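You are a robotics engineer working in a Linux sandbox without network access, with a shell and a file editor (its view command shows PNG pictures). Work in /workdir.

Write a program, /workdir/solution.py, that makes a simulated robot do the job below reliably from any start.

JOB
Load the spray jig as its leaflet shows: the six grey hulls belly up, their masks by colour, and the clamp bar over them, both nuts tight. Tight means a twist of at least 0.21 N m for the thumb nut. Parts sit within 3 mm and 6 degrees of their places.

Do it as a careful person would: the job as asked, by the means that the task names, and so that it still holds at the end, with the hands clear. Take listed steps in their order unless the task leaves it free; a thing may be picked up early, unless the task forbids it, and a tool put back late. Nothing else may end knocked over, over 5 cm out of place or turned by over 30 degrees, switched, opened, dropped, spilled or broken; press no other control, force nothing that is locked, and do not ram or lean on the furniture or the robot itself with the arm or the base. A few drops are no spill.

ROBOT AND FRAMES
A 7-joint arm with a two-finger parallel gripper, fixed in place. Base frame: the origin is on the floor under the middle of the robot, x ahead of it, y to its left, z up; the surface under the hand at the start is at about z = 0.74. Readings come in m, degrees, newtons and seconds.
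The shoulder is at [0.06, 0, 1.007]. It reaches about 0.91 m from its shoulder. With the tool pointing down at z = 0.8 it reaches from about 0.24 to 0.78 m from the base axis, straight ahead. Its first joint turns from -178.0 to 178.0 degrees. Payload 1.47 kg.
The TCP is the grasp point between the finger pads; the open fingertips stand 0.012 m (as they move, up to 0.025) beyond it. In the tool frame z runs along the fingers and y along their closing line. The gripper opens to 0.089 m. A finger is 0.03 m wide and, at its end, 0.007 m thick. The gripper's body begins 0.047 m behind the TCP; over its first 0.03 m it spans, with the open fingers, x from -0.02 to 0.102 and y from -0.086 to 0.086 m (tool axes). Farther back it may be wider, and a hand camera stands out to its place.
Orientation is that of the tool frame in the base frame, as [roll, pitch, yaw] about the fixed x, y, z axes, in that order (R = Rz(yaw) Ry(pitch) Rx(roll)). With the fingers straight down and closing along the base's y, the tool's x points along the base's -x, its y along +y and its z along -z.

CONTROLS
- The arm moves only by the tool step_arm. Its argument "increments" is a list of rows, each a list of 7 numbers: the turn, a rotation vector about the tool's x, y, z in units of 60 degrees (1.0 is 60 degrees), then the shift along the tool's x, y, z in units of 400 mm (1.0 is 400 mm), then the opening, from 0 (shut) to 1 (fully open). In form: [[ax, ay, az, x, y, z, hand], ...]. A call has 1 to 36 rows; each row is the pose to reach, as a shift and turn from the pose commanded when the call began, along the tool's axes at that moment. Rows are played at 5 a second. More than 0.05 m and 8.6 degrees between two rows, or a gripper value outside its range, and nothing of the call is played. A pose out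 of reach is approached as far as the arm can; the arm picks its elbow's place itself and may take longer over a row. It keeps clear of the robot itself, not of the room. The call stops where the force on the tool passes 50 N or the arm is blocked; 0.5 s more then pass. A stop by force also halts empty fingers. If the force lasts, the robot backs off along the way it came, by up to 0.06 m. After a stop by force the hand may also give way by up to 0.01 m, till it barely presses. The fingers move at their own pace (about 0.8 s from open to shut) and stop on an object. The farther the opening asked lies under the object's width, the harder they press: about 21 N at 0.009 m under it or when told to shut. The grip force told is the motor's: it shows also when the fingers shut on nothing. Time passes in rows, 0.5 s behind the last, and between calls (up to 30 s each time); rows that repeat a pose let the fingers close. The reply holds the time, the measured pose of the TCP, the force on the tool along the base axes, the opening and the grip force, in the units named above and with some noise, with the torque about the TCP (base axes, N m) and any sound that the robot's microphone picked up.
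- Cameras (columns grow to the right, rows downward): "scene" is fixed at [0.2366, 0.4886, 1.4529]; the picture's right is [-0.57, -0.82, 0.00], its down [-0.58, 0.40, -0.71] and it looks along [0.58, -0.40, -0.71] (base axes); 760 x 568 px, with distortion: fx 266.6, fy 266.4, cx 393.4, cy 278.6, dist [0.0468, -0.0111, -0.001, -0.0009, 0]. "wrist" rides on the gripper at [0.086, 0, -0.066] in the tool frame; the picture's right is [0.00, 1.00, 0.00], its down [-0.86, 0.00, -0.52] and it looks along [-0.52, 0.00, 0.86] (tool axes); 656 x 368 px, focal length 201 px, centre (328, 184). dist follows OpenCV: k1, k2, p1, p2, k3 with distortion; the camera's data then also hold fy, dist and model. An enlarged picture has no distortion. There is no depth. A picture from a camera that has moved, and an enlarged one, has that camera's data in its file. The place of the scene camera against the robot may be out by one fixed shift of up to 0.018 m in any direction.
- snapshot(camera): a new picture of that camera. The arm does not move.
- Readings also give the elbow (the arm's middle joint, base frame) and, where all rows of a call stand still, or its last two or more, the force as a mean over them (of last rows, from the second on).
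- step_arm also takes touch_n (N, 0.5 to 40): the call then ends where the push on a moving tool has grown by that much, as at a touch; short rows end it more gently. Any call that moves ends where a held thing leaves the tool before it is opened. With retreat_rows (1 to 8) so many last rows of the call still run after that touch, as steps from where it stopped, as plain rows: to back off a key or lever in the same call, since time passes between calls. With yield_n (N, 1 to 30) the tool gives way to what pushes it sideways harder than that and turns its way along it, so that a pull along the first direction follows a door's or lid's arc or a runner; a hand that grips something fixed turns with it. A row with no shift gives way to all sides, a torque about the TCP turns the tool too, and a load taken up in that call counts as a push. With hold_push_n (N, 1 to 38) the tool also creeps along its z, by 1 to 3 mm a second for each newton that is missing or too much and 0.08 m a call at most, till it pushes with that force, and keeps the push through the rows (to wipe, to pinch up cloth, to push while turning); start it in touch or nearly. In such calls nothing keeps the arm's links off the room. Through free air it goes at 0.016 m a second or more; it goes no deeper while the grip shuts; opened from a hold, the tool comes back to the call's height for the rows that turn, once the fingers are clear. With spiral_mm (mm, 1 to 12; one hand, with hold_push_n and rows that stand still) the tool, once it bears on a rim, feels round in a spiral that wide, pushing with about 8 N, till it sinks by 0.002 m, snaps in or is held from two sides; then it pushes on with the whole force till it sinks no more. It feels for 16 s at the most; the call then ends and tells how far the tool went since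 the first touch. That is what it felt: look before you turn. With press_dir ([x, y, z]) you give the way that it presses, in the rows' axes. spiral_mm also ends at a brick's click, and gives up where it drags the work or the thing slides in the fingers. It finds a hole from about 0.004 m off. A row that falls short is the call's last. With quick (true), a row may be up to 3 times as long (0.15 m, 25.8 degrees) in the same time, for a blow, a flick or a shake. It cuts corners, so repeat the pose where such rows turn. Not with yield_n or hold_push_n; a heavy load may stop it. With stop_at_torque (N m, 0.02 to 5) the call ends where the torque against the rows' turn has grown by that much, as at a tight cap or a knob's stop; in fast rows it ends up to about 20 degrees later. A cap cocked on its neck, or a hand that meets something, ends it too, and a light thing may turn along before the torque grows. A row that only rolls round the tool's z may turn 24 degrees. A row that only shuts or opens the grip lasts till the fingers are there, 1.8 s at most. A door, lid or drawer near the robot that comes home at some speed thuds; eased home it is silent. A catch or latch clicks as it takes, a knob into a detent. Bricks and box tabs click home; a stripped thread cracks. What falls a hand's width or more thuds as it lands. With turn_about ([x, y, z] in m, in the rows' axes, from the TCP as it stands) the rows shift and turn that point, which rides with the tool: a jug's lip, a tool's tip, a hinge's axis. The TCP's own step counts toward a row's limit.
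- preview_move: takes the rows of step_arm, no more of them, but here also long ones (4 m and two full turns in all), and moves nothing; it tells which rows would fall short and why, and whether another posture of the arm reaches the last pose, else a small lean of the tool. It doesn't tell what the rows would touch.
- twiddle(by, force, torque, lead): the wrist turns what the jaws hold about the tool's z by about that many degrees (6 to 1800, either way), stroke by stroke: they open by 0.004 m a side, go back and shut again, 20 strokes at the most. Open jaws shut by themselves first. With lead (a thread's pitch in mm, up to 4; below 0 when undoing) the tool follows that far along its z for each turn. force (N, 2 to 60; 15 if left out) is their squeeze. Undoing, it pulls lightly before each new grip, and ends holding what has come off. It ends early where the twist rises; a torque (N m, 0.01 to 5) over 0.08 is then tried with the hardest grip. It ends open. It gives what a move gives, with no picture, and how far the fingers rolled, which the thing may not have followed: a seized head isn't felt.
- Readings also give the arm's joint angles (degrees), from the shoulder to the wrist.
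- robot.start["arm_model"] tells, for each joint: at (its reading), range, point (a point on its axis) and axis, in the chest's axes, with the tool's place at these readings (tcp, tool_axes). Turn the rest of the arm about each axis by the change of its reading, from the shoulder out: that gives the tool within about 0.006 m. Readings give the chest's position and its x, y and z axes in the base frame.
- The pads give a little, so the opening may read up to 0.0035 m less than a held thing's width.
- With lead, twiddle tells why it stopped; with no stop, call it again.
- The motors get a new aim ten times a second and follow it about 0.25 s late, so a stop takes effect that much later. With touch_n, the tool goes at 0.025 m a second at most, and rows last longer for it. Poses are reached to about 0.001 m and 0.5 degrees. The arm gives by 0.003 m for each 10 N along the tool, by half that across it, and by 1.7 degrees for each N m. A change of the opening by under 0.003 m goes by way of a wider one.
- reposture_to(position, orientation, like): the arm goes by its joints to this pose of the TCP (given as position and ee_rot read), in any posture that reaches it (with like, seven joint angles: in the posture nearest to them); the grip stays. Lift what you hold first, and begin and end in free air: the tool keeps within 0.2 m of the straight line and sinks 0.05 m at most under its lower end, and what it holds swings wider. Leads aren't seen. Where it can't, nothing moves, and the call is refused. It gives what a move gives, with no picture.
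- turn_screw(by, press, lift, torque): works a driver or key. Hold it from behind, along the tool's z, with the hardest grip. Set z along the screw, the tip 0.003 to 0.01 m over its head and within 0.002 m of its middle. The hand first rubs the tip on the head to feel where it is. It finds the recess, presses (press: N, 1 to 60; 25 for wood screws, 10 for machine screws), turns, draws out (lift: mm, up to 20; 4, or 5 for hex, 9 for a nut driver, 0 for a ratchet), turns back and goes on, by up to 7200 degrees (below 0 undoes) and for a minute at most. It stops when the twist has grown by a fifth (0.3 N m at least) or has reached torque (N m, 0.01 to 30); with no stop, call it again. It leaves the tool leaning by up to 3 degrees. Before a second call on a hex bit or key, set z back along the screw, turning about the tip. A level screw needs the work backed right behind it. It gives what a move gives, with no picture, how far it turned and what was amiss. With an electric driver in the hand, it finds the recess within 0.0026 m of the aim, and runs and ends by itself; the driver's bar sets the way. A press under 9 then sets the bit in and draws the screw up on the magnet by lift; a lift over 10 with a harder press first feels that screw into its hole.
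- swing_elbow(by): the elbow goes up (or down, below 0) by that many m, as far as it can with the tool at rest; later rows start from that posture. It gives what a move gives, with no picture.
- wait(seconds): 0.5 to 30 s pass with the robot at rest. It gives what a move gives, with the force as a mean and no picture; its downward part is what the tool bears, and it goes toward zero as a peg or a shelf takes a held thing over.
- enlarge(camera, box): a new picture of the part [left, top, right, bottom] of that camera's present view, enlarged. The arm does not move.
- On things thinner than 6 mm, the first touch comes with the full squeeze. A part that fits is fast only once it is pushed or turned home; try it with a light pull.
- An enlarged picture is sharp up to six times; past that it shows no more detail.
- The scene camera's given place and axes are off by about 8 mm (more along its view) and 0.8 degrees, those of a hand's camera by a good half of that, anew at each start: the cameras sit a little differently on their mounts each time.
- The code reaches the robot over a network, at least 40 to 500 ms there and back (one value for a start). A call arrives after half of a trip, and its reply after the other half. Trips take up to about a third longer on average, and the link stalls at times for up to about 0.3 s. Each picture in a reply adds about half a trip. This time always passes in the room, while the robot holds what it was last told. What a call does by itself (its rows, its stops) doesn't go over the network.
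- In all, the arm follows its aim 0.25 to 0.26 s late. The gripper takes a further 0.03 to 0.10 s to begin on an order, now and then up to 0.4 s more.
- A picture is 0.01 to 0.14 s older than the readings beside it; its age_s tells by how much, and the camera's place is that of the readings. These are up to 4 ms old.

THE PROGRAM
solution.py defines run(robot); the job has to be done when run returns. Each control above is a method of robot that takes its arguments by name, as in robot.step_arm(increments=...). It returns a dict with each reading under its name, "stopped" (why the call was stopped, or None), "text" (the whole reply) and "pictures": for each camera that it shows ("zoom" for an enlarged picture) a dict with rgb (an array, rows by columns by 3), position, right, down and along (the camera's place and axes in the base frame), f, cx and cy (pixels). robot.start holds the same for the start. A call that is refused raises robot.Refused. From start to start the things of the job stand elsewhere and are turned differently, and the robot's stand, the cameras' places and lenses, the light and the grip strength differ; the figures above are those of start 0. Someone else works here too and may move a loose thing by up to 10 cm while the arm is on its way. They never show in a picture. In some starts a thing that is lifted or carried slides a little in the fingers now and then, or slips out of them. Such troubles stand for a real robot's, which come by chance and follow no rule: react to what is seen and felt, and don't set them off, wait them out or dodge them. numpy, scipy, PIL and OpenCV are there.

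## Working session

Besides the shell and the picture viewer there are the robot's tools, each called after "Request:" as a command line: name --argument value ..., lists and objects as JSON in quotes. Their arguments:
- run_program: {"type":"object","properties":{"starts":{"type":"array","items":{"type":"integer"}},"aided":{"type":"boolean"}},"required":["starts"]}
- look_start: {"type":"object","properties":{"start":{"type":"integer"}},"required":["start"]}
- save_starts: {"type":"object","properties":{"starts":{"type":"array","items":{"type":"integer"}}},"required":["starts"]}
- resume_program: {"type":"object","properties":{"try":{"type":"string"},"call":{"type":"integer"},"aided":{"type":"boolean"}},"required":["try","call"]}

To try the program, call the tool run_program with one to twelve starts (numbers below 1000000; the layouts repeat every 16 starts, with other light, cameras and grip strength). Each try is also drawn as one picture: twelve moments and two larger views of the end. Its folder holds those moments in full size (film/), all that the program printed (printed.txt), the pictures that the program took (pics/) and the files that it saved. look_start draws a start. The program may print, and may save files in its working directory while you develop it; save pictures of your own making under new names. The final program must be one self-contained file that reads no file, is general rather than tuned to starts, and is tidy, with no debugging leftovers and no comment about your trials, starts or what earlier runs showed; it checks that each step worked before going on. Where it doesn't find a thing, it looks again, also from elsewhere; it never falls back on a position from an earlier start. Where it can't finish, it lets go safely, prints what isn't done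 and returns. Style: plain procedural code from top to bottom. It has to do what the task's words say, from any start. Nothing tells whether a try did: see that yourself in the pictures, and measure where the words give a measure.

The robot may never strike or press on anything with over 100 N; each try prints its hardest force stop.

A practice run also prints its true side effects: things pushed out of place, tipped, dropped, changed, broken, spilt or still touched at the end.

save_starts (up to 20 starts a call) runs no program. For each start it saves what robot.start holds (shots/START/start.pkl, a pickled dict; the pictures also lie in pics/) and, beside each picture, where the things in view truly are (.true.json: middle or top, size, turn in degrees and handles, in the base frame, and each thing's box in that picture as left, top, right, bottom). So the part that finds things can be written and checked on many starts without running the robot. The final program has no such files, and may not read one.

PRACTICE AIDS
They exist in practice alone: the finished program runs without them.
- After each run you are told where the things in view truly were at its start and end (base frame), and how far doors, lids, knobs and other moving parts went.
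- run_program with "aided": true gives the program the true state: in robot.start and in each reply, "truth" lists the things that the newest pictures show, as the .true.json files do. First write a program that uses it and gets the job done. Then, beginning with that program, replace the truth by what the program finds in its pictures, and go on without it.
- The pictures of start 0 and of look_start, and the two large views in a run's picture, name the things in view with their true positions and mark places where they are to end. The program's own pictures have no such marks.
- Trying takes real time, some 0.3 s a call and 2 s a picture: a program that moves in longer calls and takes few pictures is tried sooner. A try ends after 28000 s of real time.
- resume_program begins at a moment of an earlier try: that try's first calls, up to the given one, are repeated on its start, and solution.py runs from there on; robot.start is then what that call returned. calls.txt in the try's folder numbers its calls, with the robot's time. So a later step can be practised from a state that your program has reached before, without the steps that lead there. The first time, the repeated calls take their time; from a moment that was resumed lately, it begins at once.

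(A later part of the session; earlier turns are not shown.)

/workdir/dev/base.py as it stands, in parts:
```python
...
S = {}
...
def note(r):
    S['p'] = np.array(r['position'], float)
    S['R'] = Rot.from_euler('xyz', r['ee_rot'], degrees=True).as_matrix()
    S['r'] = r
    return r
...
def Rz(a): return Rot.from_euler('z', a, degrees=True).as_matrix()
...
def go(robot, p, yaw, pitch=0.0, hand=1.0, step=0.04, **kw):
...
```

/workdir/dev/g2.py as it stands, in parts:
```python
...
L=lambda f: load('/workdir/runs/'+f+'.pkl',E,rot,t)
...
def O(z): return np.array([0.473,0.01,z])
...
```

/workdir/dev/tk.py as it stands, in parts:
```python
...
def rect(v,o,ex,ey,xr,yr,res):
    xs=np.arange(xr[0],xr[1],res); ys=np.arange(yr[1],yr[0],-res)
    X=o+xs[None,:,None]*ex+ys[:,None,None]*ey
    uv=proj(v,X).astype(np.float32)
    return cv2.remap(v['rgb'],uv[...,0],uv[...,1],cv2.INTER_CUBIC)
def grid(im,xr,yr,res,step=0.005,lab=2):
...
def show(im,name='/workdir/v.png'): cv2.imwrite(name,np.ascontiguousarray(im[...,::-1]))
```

View /workdir/v.png

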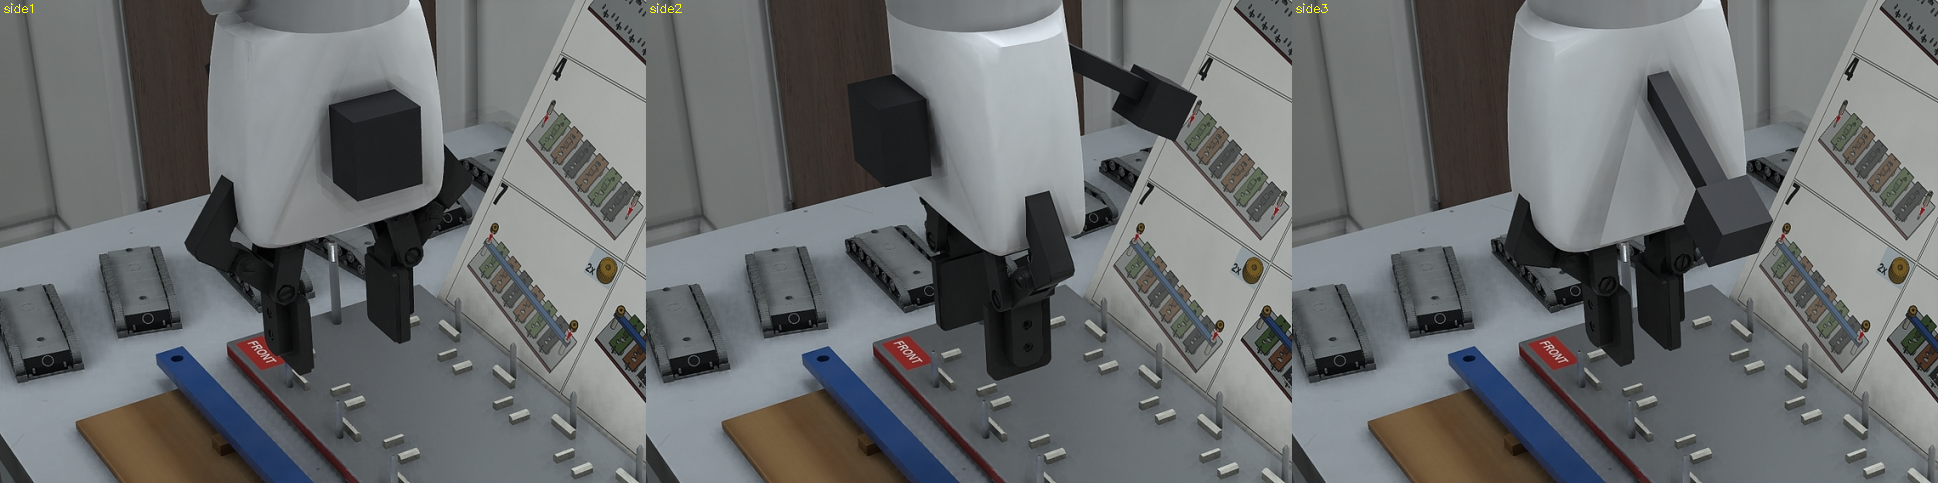

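```bash
cd /workdir; cat dev/base.py > solution.py; cat >> solution.py <<'EOF'

def run(robot):
    note(robot.start)
    j = [t for t in robot.start['truth'] if t['name']=='spray jig'][0]
    c = np.array(j['centre']); h = j['yaw']
    def P(a, b, z): return np.array([c[0], c[1], 0]) + Rz(h) @ np.array([a, b, z])
    go(robot, P(0, -0.1, 1.0), h + 180)
    go(robot, P(-0.1, 0, 0.85), h + 90)
    note(robot.wait(seconds=1))
    log = []
    for name, ax, st, seq in (('yaw', 2, 0.1 / 60, [1]*14+[-1]*14), ('x', 3, 0.0002 / 0.4, [1]*12+[-1]*12), ('y', 4, 0.0002 / 0.4, [1]*12+[-1]*12), ('z', 5, 0.0005 / 0.4, [1]*16+[-1]*8)):
        p0, R0 = S['p'], S['R']; cum = 0
        for s in seq:
            row = [0.0] * 6 + [1.0]; row[ax] = s * st; cum += s
            r = note(robot.step_arm(increments=[row]))
            log.append((name, cum * st * (60 if ax < 3 else 400), R0.T @ (S['p'] - p0) * 1000, Rot.from_matrix(R0.T @ S['R']).as_rotvec(degrees=True), r['joint angles']))
    open('log.txt', 'w').write('\n'.join('%s %5.2f | %s | %s | %s' % (n, c, ' '.join('%5.1f' % x for x in d), ' '.join('%4.1f' % x for x in w), ' '.join('%.1f' % x for x in q)) for n, c, d, w, q in log))
EOF
```

```text
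(no output)
```

Request:
run_program --starts '[1]' --aided true

```text
start 1: the program ran to its end; ended at 100 s after 103 calls; force stops 0; side effects: none; picture: runs/008_start1/film.png
truly, at the start (base frame, m): spray jig middle [0.473, 0.01, 0.775], turned -90.0 degrees; primed hull middle [0.31, 0.326, 0.749], turned -99.0 degrees; primed hull middle [0.387, 0.341, 0.749], turned -105.0 degrees; primed hull middle [0.466, 0.328, 0.749], turned -91.0 degrees; primed hull middle [0.535, 0.329, 0.749], turned -79.0 degrees; primed hull middle [0.607, 0.361, 0.749], turned -84.0 degrees; primed hull middle [0.685, 0.346, 0.749], turned 92.0 degrees; spray mask middle [0.46, -0.325, 0.754], turned 91.0 degrees; spray mask middle [0.299, -0.28, 0.754], turned -91.0 degrees; spray mask middle [0.369, -0.327, 0.754], turned -85.0 degrees; spray mask middle [0.602, -0.304, 0.754], turned -94.0 degrees; spray mask middle [0.674, -0.337, 0.754], turned -90.0 degrees; spray mask middle [0.524, -0.334, 0.754], turned -89.0 degrees; clamp bar middle [0.367, 0.009, 0.758], turned -89.0 degrees; spacer sleeve middle [0.266, -0.025, 0.758], turned -41.0 degrees; thick washer middle [0.313, 0.033, 0.755], turned 91.0 degrees
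truly, at the end (base frame, m): spray jig middle [0.473, 0.01, 0.775], turned -90.0 degrees; primed hull middle [0.31, 0.326, 0.749], turned -99.0 degrees; primed hull middle [0.387, 0.341, 0.749], turned -105.0 degrees; primed hull middle [0.466, 0.328, 0.749], turned -91.0 degrees; primed hull middle [0.535, 0.329, 0.749], turned -79.0 degrees; primed hull middle [0.607, 0.361, 0.749], turned -84.0 degrees; spray mask middle [0.46, -0.325, 0.754], turned 91.0 degrees; spray mask middle [0.299, -0.28, 0.754], turned -91.0 degrees; spray mask middle [0.369, -0.327, 0.754], turned -85.0 degrees; spray mask middle [0.602, -0.304, 0.754], turned -94.0 degrees; spray mask middle [0.674, -0.337, 0.754], turned -90.0 degrees; spray mask middle [0.524, -0.334, 0.754], turned -89.0 degrees; clamp bar middle [0.367, 0.009, 0.758], turned -89.0 degrees; spacer sleeve middle [0.266, -0.025, 0.758], turned -41.0 degrees; thick washer middle [0.313, 0.033, 0.755], turned 91.0 degrees; spacer sleeve middle [0.339, -0.145, 0.764], turned 172.0 degrees
```

```bash
cd /workdir/runs/008_start1; cat log.txt | tr -s ' '
```

```text
yaw 0.10 | 0.0 -0.0 0.1 | 0.0 0.0 0.0 | 35.0 2.3 -20.3 135.2 0.8 42.8 14.3
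yaw 0.20 | 0.0 -0.0 0.1 | 0.0 0.0 0.0 | 35.0 2.3 -20.3 135.2 0.8 42.8 14.3
yaw 0.30 | 0.5 -1.1 1.1 | 0.0 0.0 0.0 | 35.0 2.6 -20.2 135.1 0.9 42.6 14.2
yaw 0.40 | 0.4 -0.9 1.0 | 0.0 -0.0 0.5 | 35.0 2.6 -20.2 135.1 0.9 42.6 14.8
yaw 0.50 | 0.3 -0.9 1.0 | 0.0 -0.0 0.5 | 35.0 2.6 -20.2 135.2 0.9 42.6 14.7
yaw 0.60 | -0.7 -1.3 1.0 | 0.0 -0.0 0.5 | 35.1 2.4 -20.2 135.3 0.8 42.6 14.9
yaw 0.70 | -0.6 -1.2 1.0 | 0.0 -0.0 0.5 | 35.1 2.4 -20.2 135.3 0.8 42.6 14.9
yaw 0.80 | -0.6 -1.2 1.0 | 0.0 -0.0 1.0 | 35.1 2.4 -20.2 135.3 0.8 42.6 15.4
yaw 0.90 | -0.6 -1.2 1.0 | 0.0 -0.0 1.0 | 35.1 2.4 -20.2 135.3 0.8 42.6 15.4
yaw 1.00 | -0.6 -1.2 1.0 | 0.0 -0.0 1.0 | 35.1 2.4 -20.2 135.3 0.8 42.6 15.4
yaw 1.10 | -0.6 -1.2 1.0 | 0.0 -0.0 1.0 | 35.1 2.4 -20.2 135.3 0.8 42.6 15.4
yaw 1.20 | -0.6 -1.2 1.0 | 0.0 -0.0 1.0 | 35.1 2.4 -20.2 135.3 0.8 42.6 15.4
yaw 1.30 | 0.1 -0.8 0.8 | 0.0 -0.0 1.5 | 35.0 2.5 -20.2 135.2 0.9 42.6 15.8
yaw 1.40 | -0.3 -1.2 0.7 | 0.0 -0.0 1.5 | 35.1 2.5 -20.2 135.2 0.9 42.6 15.8
yaw 1.30 | -0.3 -1.2 0.7 | 0.0 -0.0 1.5 | 35.1 2.5 -20.2 135.2 0.9 42.6 15.8
yaw 1.20 | -0.3 -1.2 0.7 | 0.0 -0.0 1.5 | 35.1 2.5 -20.2 135.2 0.9 42.6 15.8
yaw 1.10 | -0.2 -1.2 0.7 | 0.0 -0.0 1.0 | 35.0 2.5 -20.1 135.2 0.9 42.6 15.3
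yaw 1.00 | -0.2 -1.2 0.7 | 0.0 -0.0 1.0 | 35.1 2.5 -20.1 135.2 0.9 42.6 15.3
yaw 0.90 | -0.2 -1.2 0.7 | 0.0 -0.0 1.0 | 35.1 2.5 -20.2 135.2 0.9 42.6 15.3
yaw 0.80 | -0.2 -1.2 0.7 | 0.0 -0.0 1.0 | 35.1 2.5 -20.2 135.2 0.9 42.6 15.3
yaw 0.70 | -0.2 -1.2 0.7 | 0.0 -0.0 1.0 | 35.1 2.5 -20.1 135.2 0.9 42.6 15.3
yaw 0.60 | -0.2 -1.2 0.7 | 0.0 -0.0 0.5 | 35.0 2.5 -20.1 135.2 0.9 42.6 14.9
yaw 0.50 | -0.2 -1.2 0.7 | 0.0 -0.0 0.5 | 35.0 2.5 -20.1 135.2 0.9 42.6 14.9
yaw 0.40 | -0.2 -1.2 0.7 | 0.0 -0.0 0.5 | 35.0 2.5 -20.1 135.2 0.9 42.6 14.9
yaw 0.30 | -0.2 -1.2 0.7 | 0.0 -0.0 0.5 | 35.0 2.5 -20.1 135.2 0.9 42.6 14.9
yaw 0.20 | -0.2 -1.2 0.7 | 0.0 -0.0 0.5 | 35.0 2.5 -20.1 135.2 0.9 42.6 14.9
yaw 0.10 | -0.2 -1.2 0.7 | 0.0 0.0 0.0 | 35.0 2.5 -20.1 135.2 0.9 42.6 14.3
yaw 0.00 | -0.2 -1.2 0.7 | 0.0 0.0 0.0 | 35.0 2.5 -20.1 135.2 0.9 42.6 14.4
x 0.20 | 0.0 0.0 0.0 | 0.0 0.0 0.0 | 35.0 2.5 -20.1 135.2 0.9 42.6 14.4
x 0.40 | 0.0 0.0 0.0 | 0.0 0.0 0.0 | 35.0 2.5 -20.1 135.2 0.9 42.6 14.4
x 0.60 | 0.0 0.0 0.0 | 0.0 0.0 0.0 | 35.0 2.5 -20.1 135.2 0.9 42.6 14.4
x 0.80 | 0.0 0.0 0.0 | 0.0 0.0 0.0 | 35.0 2.5 -20.1 135.2 0.9 42.6 14.4
x 1.00 | 0.8 0.5 0.1 | 0.0 0.0 0.0 | 34.9 2.6 -20.1 135.1 0.9 42.7 14.2
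x 1.20 | 0.7 0.5 0.1 | 0.0 0.0 0.0 | 34.9 2.6 -20.1 135.1 0.9 42.6 14.2
x 1.40 | 0.7 0.5 0.1 | 0.0 0.0 0.0 | 34.9 2.6 -20.1 135.1 0.9 42.6 14.2
x 1.60 | 0.7 0.5 0.1 | 0.0 0.0 0.0 | 34.9 2.6 -20.1 135.1 0.9 42.6 14.2
x 1.80 | 0.7 0.5 0.1 | 0.0 0.0 0.0 | 34.9 2.6 -20.1 135.1 0.9 42.6 14.2
x 2.00 | 1.4 -0.4 0.2 | 0.0 0.0 0.0 | 35.0 2.8 -20.1 134.9 1.0 42.7 14.3
x 2.20 | 1.4 -0.4 0.2 | 0.0 0.0 0.0 | 35.0 2.7 -20.1 134.9 1.0 42.7 14.3
x 2.40 | 2.3 0.4 0.2 | 0.0 0.0 0.0 | 34.9 2.9 -20.1 134.8 1.1 42.7 14.1
x 2.20 | 2.3 0.3 0.1 | 0.0 0.0 0.0 | 34.9 2.9 -20.1 134.8 1.1 42.7 14.1
x 2.00 | 1.4 -0.4 -0.0 | 0.0 0.0 0.0 | 35.0 2.7 -20.1 134.9 1.0 42.7 14.3
x 1.80 | 1.4 -0.3 0.1 | 0.0 0.0 0.0 | 35.0 2.7 -20.1 134.9 1.0 42.7 14.3
x 1.60 | 1.4 -0.3 -0.0 | 0.0 0.0 0.0 | 35.0 2.7 -20.1 134.9 1.0 42.7 14.3
x 1.40 | 1.4 -0.3 -0.0 | 0.0 0.0 0.0 | 35.0 2.7 -20.1 134.9 1.0 42.7 14.3
x 1.20 | 1.4 -0.3 -0.0 | 0.0 0.0 0.0 | 35.0 2.7 -20.1 134.9 1.0 42.7 14.3
x 1.00 | 1.4 -0.3 -0.0 | 0.0 0.0 0.0 | 35.0 2.7 -20.1 134.9 1.0 42.7 14.3
x 0.80 | -0.2 -0.1 0.1 | 0.0 0.0 0.0 | 35.0 2.5 -20.1 135.2 0.9 42.6 14.4
x 0.60 | -0.2 -0.1 0.1 | 0.0 0.0 0.0 | 35.0 2.5 -20.1 135.2 0.9 42.6 14.4
x 0.40 | -0.2 -0.1 0.1 | 0.0 0.0 0.0 | 35.0 2.5 -20.1 135.2 0.9 42.6 14.4
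x 0.20 | -0.2 -0.1 0.1 | 0.0 0.0 0.0 | 35.0 2.5 -20.1 135.2 0.9 42.6 14.4
x 0.00 | -0.2 -0.1 0.1 | 0.0 0.0 0.0 | 35.0 2.5 -20.1 135.2 0.9 42.6 14.4
y 0.20 | 0.0 0.0 0.0 | 0.0 0.0 0.0 | 35.0 2.5 -20.1 135.2 0.9 42.6 14.4
y 0.40 | 0.0 0.0 0.0 | 0.0 0.0 0.0 | 35.0 2.5 -20.1 135.2 0.9 42.6 14.4
y 0.60 | 0.0 0.0 0.0 | 0.0 0.0 0.0 | 35.0 2.5 -20.1 135.2 0.9 42.6 14.4
y 0.80 | -0.3 1.0 0.1 | 0.0 0.0 0.0 | 34.9 2.4 -20.1 135.4 0.8 42.6 14.3
y 1.00 | -0.2 0.9 0.0 | 0.0 0.0 0.0 | 34.9 2.4 -20.1 135.4 0.8 42.6 14.3
y 1.20 | 0.5 1.5 0.2 | 0.0 0.0 0.0 | 34.9 2.5 -20.1 135.2 0.9 42.6 14.2
y 1.40 | 0.4 1.4 0.2 | 0.0 0.0 0.0 | 34.9 2.5 -20.1 135.2 0.9 42.6 14.2
y 1.60 | 0.4 1.4 0.2 | 0.0 0.0 0.0 | 34.9 2.5 -20.1 135.2 0.9 42.6 14.2
y 1.80 | 0.4 1.4 0.2 | 0.0 0.0 0.0 | 34.9 2.5 -20.1 135.2 0.9 42.6 14.2
y 2.00 | 0.4 1.4 0.2 | 0.0 0.0 0.0 | 34.9 2.5 -20.1 135.2 0.9 42.6 14.2
y 2.20 | 0.8 2.9 -0.1 | 0.0 0.0 0.0 | 34.7 2.5 -20.2 135.2 0.9 42.6 14.0
y 2.40 | 0.8 2.8 -0.1 | 0.0 0.0 0.0 | 34.8 2.5 -20.2 135.2 0.9 42.6 14.0
y 2.20 | 0.7 2.8 -0.1 | 0.0 0.0 0.0 | 34.8 2.5 -20.2 135.2 0.9 42.6 14.0
y 2.00 | 0.7 2.8 -0.1 | 0.0 0.0 0.0 | 34.8 2.5 -20.2 135.2 0.9 42.6 14.0
y 1.80 | 0.7 2.8 -0.1 | 0.0 0.0 0.0 | 34.8 2.5 -20.2 135.2 0.9 42.6 14.0
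y 1.60 | -0.1 2.0 -0.1 | 0.0 0.0 0.0 | 34.8 2.3 -20.2 135.4 0.8 42.6 14.2
y 1.40 | 0.0 2.0 -0.1 | 0.0 0.0 0.0 | 34.8 2.3 -20.2 135.4 0.8 42.6 14.1
y 1.20 | 0.6 1.3 -0.2 | 0.0 0.0 0.0 | 34.8 2.5 -20.1 135.2 0.9 42.6 14.2
y 1.00 | -0.4 0.5 0.0 | 0.0 0.0 0.0 | 34.9 2.4 -20.1 135.4 0.8 42.6 14.4
y 0.80 | -0.4 0.6 0.0 | 0.0 0.0 0.0 | 34.9 2.4 -20.1 135.3 0.8 42.6 14.3
y 0.60 | 0.2 -0.3 -0.0 | 0.0 0.0 0.0 | 34.9 2.5 -20.0 135.2 0.9 42.7 14.4
y 0.40 | 0.2 -0.2 0.1 | 0.0 0.0 0.0 | 34.9 2.5 -20.0 135.2 0.9 42.6 14.4
y 0.20 | 0.2 -0.2 0.1 | 0.0 0.0 0.0 | 34.9 2.5 -20.0 135.2 0.9 42.6 14.4
y 0.00 | 0.2 -0.2 0.1 | 0.0 0.0 0.0 | 34.9 2.5 -20.0 135.2 0.9 42.6 14.4
z 0.50 | 0.0 0.0 0.0 | 0.0 0.0 0.0 | 34.9 2.5 -20.0 135.2 0.9 42.6 14.4
z 1.00 | 0.3 -0.2 1.1 | 0.0 0.0 0.0 | 34.9 2.7 -20.0 135.2 1.0 42.5 14.3
z 1.50 | 0.3 0.1 2.4 | 0.0 0.0 0.0 | 34.9 2.9 -20.0 135.2 1.0 42.3 14.2
z 2.00 | -0.4 0.8 2.2 | 0.0 0.0 0.0 | 34.8 2.7 -20.0 135.4 1.0 42.2 14.2
z 2.50 | -0.3 0.7 2.2 | 0.0 0.0 0.0 | 34.9 2.7 -20.0 135.4 1.0 42.2 14.2
z 3.00 | -0.1 0.9 3.4 | 0.0 0.0 0.0 | 34.8 2.8 -20.0 135.5 1.0 42.1 14.2
z 3.50 | -0.4 0.8 4.3 | 0.0 0.0 0.0 | 34.8 3.0 -20.0 135.5 1.1 41.9 14.1
z 4.00 | -0.4 0.8 4.2 | 0.0 0.0 0.0 | 34.8 3.0 -20.0 135.5 1.1 41.9 14.1
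z 4.50 | -0.4 0.8 4.2 | 0.0 0.0 0.0 | 34.8 3.0 -20.0 135.5 1.1 41.9 14.1
z 5.00 | -0.4 0.7 5.2 | 0.0 0.0 0.0 | 34.8 3.1 -20.0 135.6 1.2 41.7 14.1
z 5.50 | 0.3 -0.0 5.5 | 0.0 0.0 0.0 | 34.9 3.2 -19.9 135.4 1.2 41.7 14.1
z 6.00 | 0.1 -0.1 6.6 | 0.0 0.0 0.0 | 34.8 3.4 -19.9 135.5 1.3 41.5 14.1
z 6.50 | 0.1 -0.2 6.4 | 0.0 0.0 0.0 | 34.8 3.4 -19.9 135.5 1.3 41.5 14.1
z 7.00 | 0.1 -0.1 6.5 | 0.0 0.0 0.0 | 34.8 3.4 -19.9 135.5 1.3 41.5 14.1
z 7.50 | 0.1 -0.1 7.2 | 0.0 0.0 0.0 | 34.8 3.5 -19.9 135.5 1.4 41.4 14.0
z 8.00 | 0.1 -0.0 7.2 | 0.0 0.0 0.0 | 34.8 3.5 -19.9 135.5 1.4 41.4 14.0
z 7.50 | 0.1 -0.0 7.2 | 0.0 0.0 0.0 | 34.8 3.5 -19.9 135.5 1.4 41.4 14.0
z 7.00 | 0.1 -0.1 7.2 | 0.0 0.0 0.0 | 34.8 3.5 -19.9 135.5 1.4 41.4 14.0
z 6.50 | 0.2 -0.0 6.2 | 0.0 0.0 0.0 | 34.8 3.3 -19.9 135.5 1.3 41.6 14.1
z 6.00 | 0.2 -0.0 6.3 | 0.0 0.0 0.0 | 34.8 3.4 -19.9 135.5 1.3 41.5 14.1
z 5.50 | -0.2 0.6 5.3 | 0.0 0.0 0.0 | 34.8 3.1 -19.9 135.6 1.2 41.7 14.1
z 5.00 | -0.1 0.6 5.4 | 0.0 0.0 0.0 | 34.8 3.1 -19.9 135.6 1.2 41.7 14.1
z 4.50 | -0.4 0.9 4.1 | 0.0 0.0 0.0 | 34.8 2.9 -19.9 135.5 1.1 41.9 14.1
z 4.00 | -0.4 0.9 4.2 | 0.0 0.0 0.0 | 34.8 3.0 -19.9 135.5 1.1 41.9 14.1
```

```bash
cd /workdir/dev; cat > g5.py <<'EOF'
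from g2 import *
res=0.0001
ims=[]
for f,c,z in (('004_start1/t0',(0.313,0.033),0.757),('004_start1/t0',(0.314,-0.017),0.757),('004_start1/t2',(0.316,-0.073),0.758),('004_start1/t3',(0.275,0.09),0.752),('004_start1/t4',(0.339,-0.145),0.783),('005_start1/c2b',(0.371,-0.203),0.762),('005_start1/c3b',(0.371,-0.203),0.762),('004_start1/j4',(0.363,0.221),0.762)):
    xr=(-0.022,0.022);yr=(-0.022,0.022)
    im=rect(L(f),np.array([*c,z]),np.array([1.,0,0]),np.array([0,1.,0]),xr,yr,res)
    im=np.clip(im*1.3,0,255).astype(np.uint8)
    ims.append(grid(im,xr,yr,res,0.002,2))
show(np.vstack([np.hstack(ims[i:i+4]) for i in (0,4)]))
# leaflet plane: search by photo-consistency
vs=[L('005_start1/'+f) for f in ('c0w','c9w','c8w','c1w')]+[L('004_start1/leaf')]
best=[]
for y0 in np.arange(0.07,0.09,0.001):
  for a in np.arange(28,44,1.0):
    e=ey*np.sin(np.radians(a))+np.array([0,0,np.cos(np.radians(a))])
    I=[cv2.cvtColor(rect(v,O(0.74)+ey*y0,ex,e,(-0.19,0.19),(0.02,0.1),0.001),cv2.COLOR_RGB2GRAY).astype(float) for v in (vs[0],vs[1],vs[4])]
    I=[i-cv2.GaussianBlur(i,(0,0),5) for i in I]
    best.append((np.corrcoef(I[0].ravel(),I[1].ravel())[0,1]+np.corrcoef(I[0].ravel(),I[2].ravel())[0,1],y0,a))
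s,y0,a=max(best); print(s,y0,a)
e=ey*np.sin(np.radians(a))+np.array([0,0,np.cos(np.radians(a))])
xr=(-0.24,0.24);yr=(-0.01,0.36)
show(np.hstack([grid(rect(v,O(0.74)+ey*y0,ex,e,xr,yr,0.0006),xr,yr,0.0006,0.02,2) for v in (vs[0],vs[4])]),'/workdir/v1.png')
EOF
python3 g5.py
```

```text
1.412863195440044 0.07 28.0
```

View /workdir/v.png

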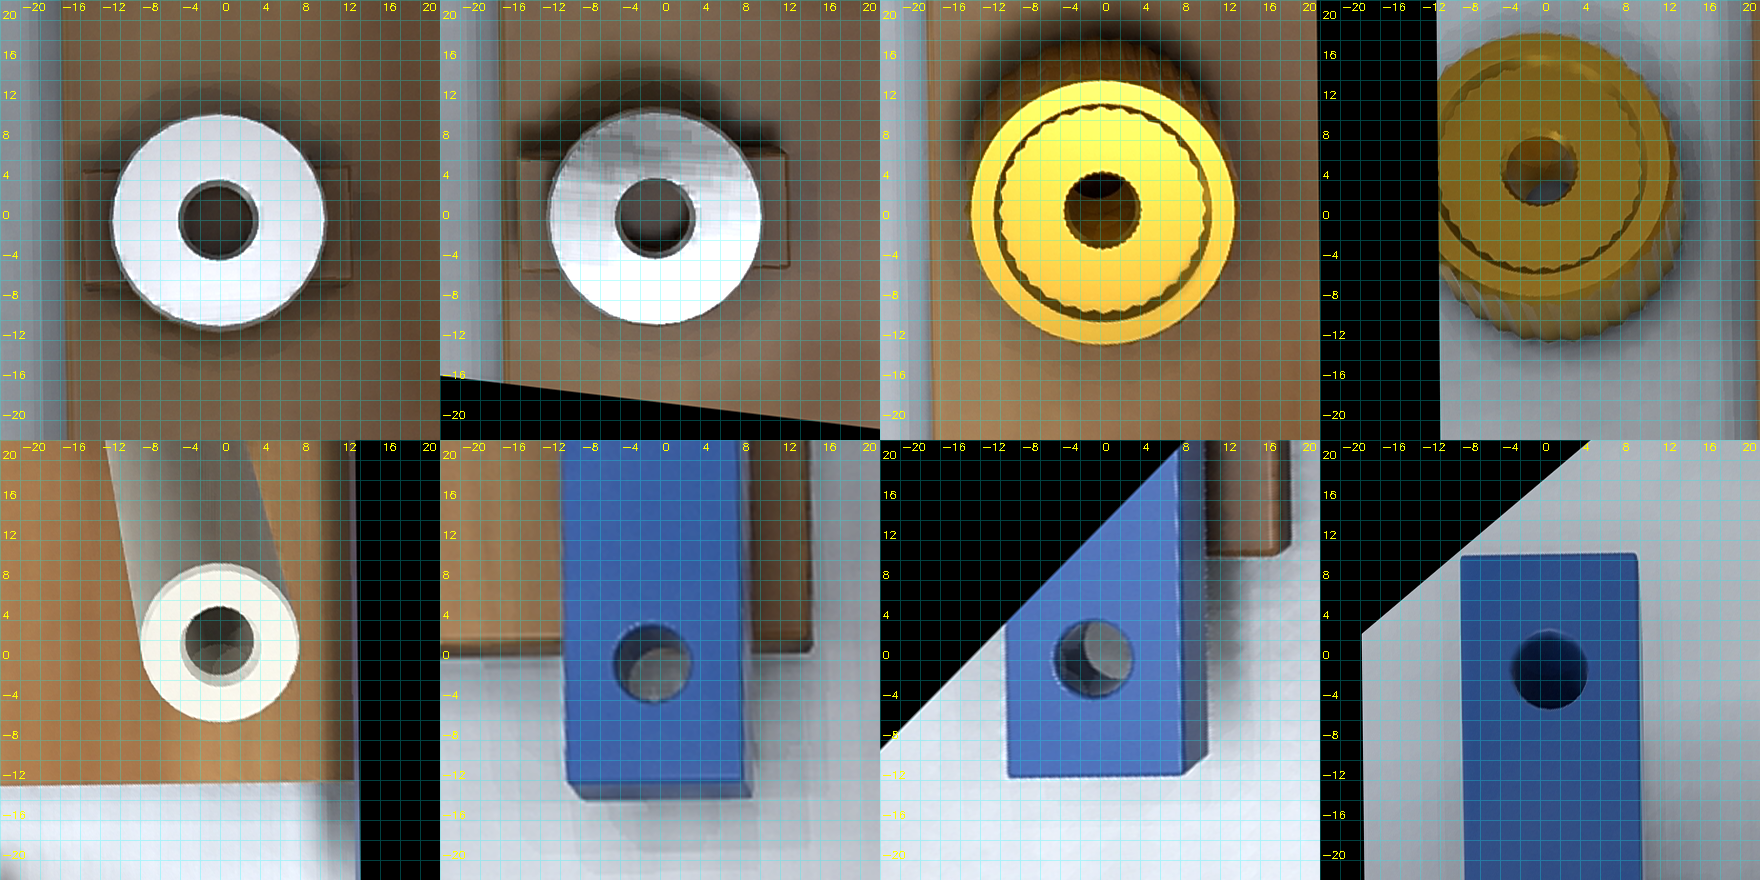

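View /workdir/v1.png

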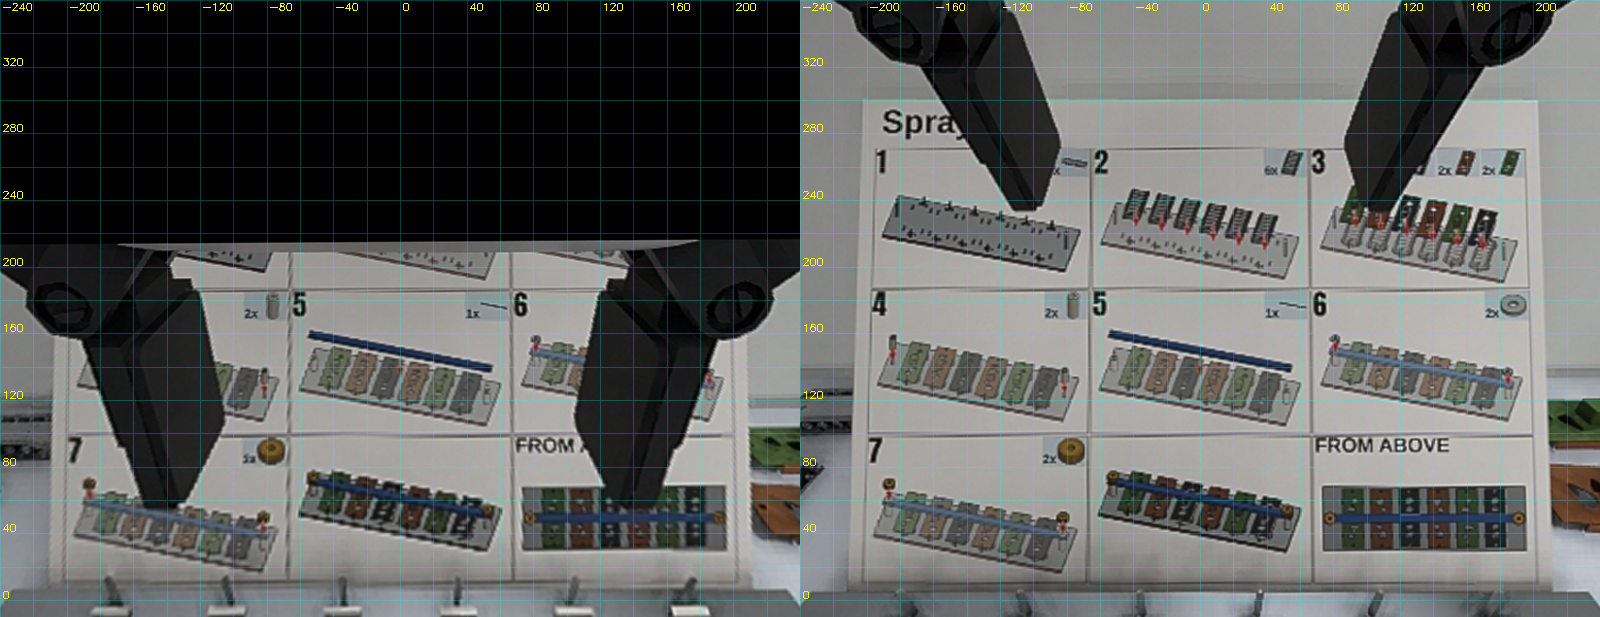

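```bash
cd /workdir; ls; ls dev runs; cat dev/base.py; cat dev/mont.py; cat dev/tk.py
```

```text
allstarts.txt
dev
m_scene.png
m_wrist.png
pics
runs
shots
solution.py
start0
v.png
v1.png
v2.png
dev:
base.py
cal1.py
g1.py
g2.py
g3.py
g4.py
g5.py
mont.py
tk.py

runs:
002_start1
003_start1
004_start1
005_start1
006_start0
006_start1000
006_start11
006_start13
006_start17
006_start2
006_start3
006_start33
006_start5
006_start54321
006_start6
006_start8
007_start1
008_start1
import numpy as np, cv2, pickle
from scipy.spatial.transform import Rotation as Rot

S = {}
SH = np.array([0.06, 0.0])
def note(r):
    S['p'] = np.array(r['position'], float)
    S['R'] = Rot.from_euler('xyz', r['ee_rot'], degrees=True).as_matrix()
    S['r'] = r
    return r
def wrap(a): return (a + 180) % 360 - 180
def Rz(a): return Rot.from_euler('z', a, degrees=True).as_matrix()
def tool_R(yaw, pitch=0.0):
    """yaw: heading of tool x (camera side). pitch>0 swings the fingers toward tool x (camera looks more straight down)."""
    return (Rot.from_euler('z', yaw, degrees=True) * Rot.from_euler('x', 180, degrees=True) * Rot.from_euler('y', pitch, degrees=True)).as_matrix()
def azim(p): return np.degrees(np.arctan2(p[1] - SH[1], p[0] - SH[0]))
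def yaw_now():
    y = S['R'][:, 1]
    a = np.degrees(np.arctan2(y[1], y[0])) + 90
    est = azim(S['p']) - S['r']['joint angles'][6]
    return est + wrap(a - est)
def go(robot, p, yaw, pitch=0.0, hand=1.0, step=0.04, **kw):
    p = np.array(p, float)
    y0 = yaw_now(); y1 = azim(p) + wrap(yaw - azim(p))
    T0 = Rot.from_matrix(Rz(-y0) @ S['R']); T1 = Rot.from_matrix(tool_R(0, pitch))
    w = (T0.inv() * T1).as_rotvec()
    n = int(max(1, np.ceil(np.linalg.norm(p - S['p']) / step), np.ceil(np.hypot(np.degrees(np.linalg.norm(w)), y1 - y0) / 7.5)))
    poses = [(S['p'] + (p - S['p']) * k / n, Rz(y0 + (y1 - y0) * k / n) @ (T0 * Rot.from_rotvec(w * k / n)).as_matrix()) for k in range(1, n + 1)]
    for i in range(0, n, 20):
        rows = [[float(x) for x in list(Rot.from_matrix(S['R'].T @ R).as_rotvec(degrees=True) / 60) + list(S['R'].T @ (q - S['p']) / 0.4) + [hand]] for q, R in poses[i:i + 20]]
        r = note(robot.step_arm(increments=rows, **kw))
        if r['stopped']: print('stopped', r['stopped']); break
    return r
def project(pic, X):
    d = np.asarray(X, float) - pic['position']
    z = d @ pic['along']
    return np.stack([pic['cx'] + pic['f'] * (d @ pic['right']) / z, pic['cy'] + pic['f'] * (d @ pic['down']) / z], -1)
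def wrist_model():
    R = S['R']
    return dict(position=S['p'] + R @ np.array([0.086, 0, -0.066]), right=R @ np.array([0, 1., 0]), down=R @ np.array([-0.8555, 0, -0.5179]), along=R @ np.array([-0.5179, 0, 0.8555]), f=201.3, cx=328, cy=184)
def zoom_at(robot, X, times=6.0):
    u, v = project(wrist_model(), X)
    w, h = 328 / times, 184 / times
    u = np.clip(u, w, 656 - w); v = np.clip(v, h, 368 - h)
    return robot.enlarge(camera='wrist', box=[int(round(x)) for x in (u - w, v - h, u + w, v + h)])
def save(name, r, cam='zoom', flip=False):
    im = r['pictures'][cam]['rgb']
    d = dict(r['pictures'][cam]); d['reading'] = {k: v for k, v in S['r'].items() if k not in ('pictures',)}; d['own'] = {k: v for k, v in r.items() if k not in ('pictures',)}
    pickle.dump(d, open(name + '.pkl', 'wb'))
    if flip: im = im[::-1, ::-1]
    cv2.imwrite(name + '.png', np.ascontiguousarray(im[:, :, ::-1]))
import sys, cv2, numpy as np
# mont.py cols scale files...
cols=int(sys.argv[1]); sc=float(sys.argv[2]); fs=sys.argv[3:]
ims=[cv2.imread(f) for f in fs]
h=max(i.shape[0] for i in ims); w=max(i.shape[1] for i in ims)
out=[]
for f,i in zip(fs,ims):
    o=np.zeros((h,w,3),np.uint8); o[:i.shape[0],:i.shape[1]]=i
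    o=cv2.resize(o,None,fx=sc,fy=sc,interpolation=cv2.INTER_AREA if sc<1 else cv2.INTER_CUBIC)
    cv2.putText(o,'/'.join(f.split('/')[-2:])[-34:-4],(3,12),0,0.4,(0,255,255),1); out.append(o)
while len(out)%cols: out.append(np.zeros_like(out[0]))
cv2.imwrite('/workdir/v.png',np.vstack([np.hstack(out[i:i+cols]) for i in range(0,len(out),cols)]))
import pickle,numpy as np,cv2,sys,glob
from scipy.spatial.transform import Rotation as Rot
from scipy.optimize import least_squares
from scipy.ndimage import map_coordinates
np.set_printoptions(precision=4,suppress=True,linewidth=200)
M=np.array([[0,1,0],[-0.85585,0,-0.51718],[-0.51718,0,0.85585]]).T
def Rz(a): return Rot.from_euler('z',a,degrees=True).as_matrix()
def load(f,E,rot,t):
    d=pickle.load(open(f,'rb')); r=d.get('reading')
    Rt=Rot.from_rotvec(E,degrees=True).inv().as_matrix()@np.array([d['right'],d['down'],d['along']]).T@M.T
    if r is None: r=dict(position=d['position']-np.array([-0.93,1.09,1.01])/1000-Rt@[0.08642,0,-0.06574])
    C=Rt@Rot.from_rotvec(rot,degrees=True).as_matrix()@M
    p=np.array(r['position'])+Rt@(np.array([0.0864,0,-0.0657])+np.array(t)/1000)
    return dict(rgb=d['rgb'],C=C,p=p,f=d['f'],c=np.array([d['cx']-.5,d['cy']-.5]),Rt=Rt,pt=np.array(r['position']),r=r)
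def proj(v,X):
    q=(X-v['p'])@v['C']; return q[...,:2]/q[...,2:]*v['f']+v['c']
def rect(v,o,ex,ey,xr,yr,res):
    xs=np.arange(xr[0],xr[1],res); ys=np.arange(yr[1],yr[0],-res)
    X=o+xs[None,:,None]*ex+ys[:,None,None]*ey
    uv=proj(v,X).astype(np.float32)
    return cv2.remap(v['rgb'],uv[...,0],uv[...,1],cv2.INTER_CUBIC)
def grid(im,xr,yr,res,step=0.005,lab=2):
    im=im.copy(); o=im.copy()
    for k in range(int(np.ceil(xr[0]/step)),int(xr[1]/step)+1):
        u=int(round((k*step-xr[0])/res)); cv2.line(o,(u,0),(u,im.shape[0]),(0,255,255),1)
        if k%lab==0: cv2.putText(im,'%g'%round(k*step*1000,1),(u+2,10),0,.35,(255,255,0),1);cv2.putText(o,'%g'%round(k*step*1000,1),(u+2,10),0,.35,(255,255,0),1)
    for k in range(int(np.ceil(yr[0]/step)),int(yr[1]/step)+1):
        u=int(round((yr[1]-k*step)/res)); cv2.line(o,(0,u),(im.shape[1],u),(0,255,255),1)
        if k%lab==0: cv2.putText(im,'%g'%round(k*step*1000,1),(2,u-2),0,.35,(255,255,0),1);cv2.putText(o,'%g'%round(k*step*1000,1),(2,u-2),0,.35,(255,255,0),1)
    return cv2.addWeighted(im,.75,o,.25,0)
def show(im,name='/workdir/v.png'): cv2.imwrite(name,np.ascontiguousarray(im[...,::-1]))
```

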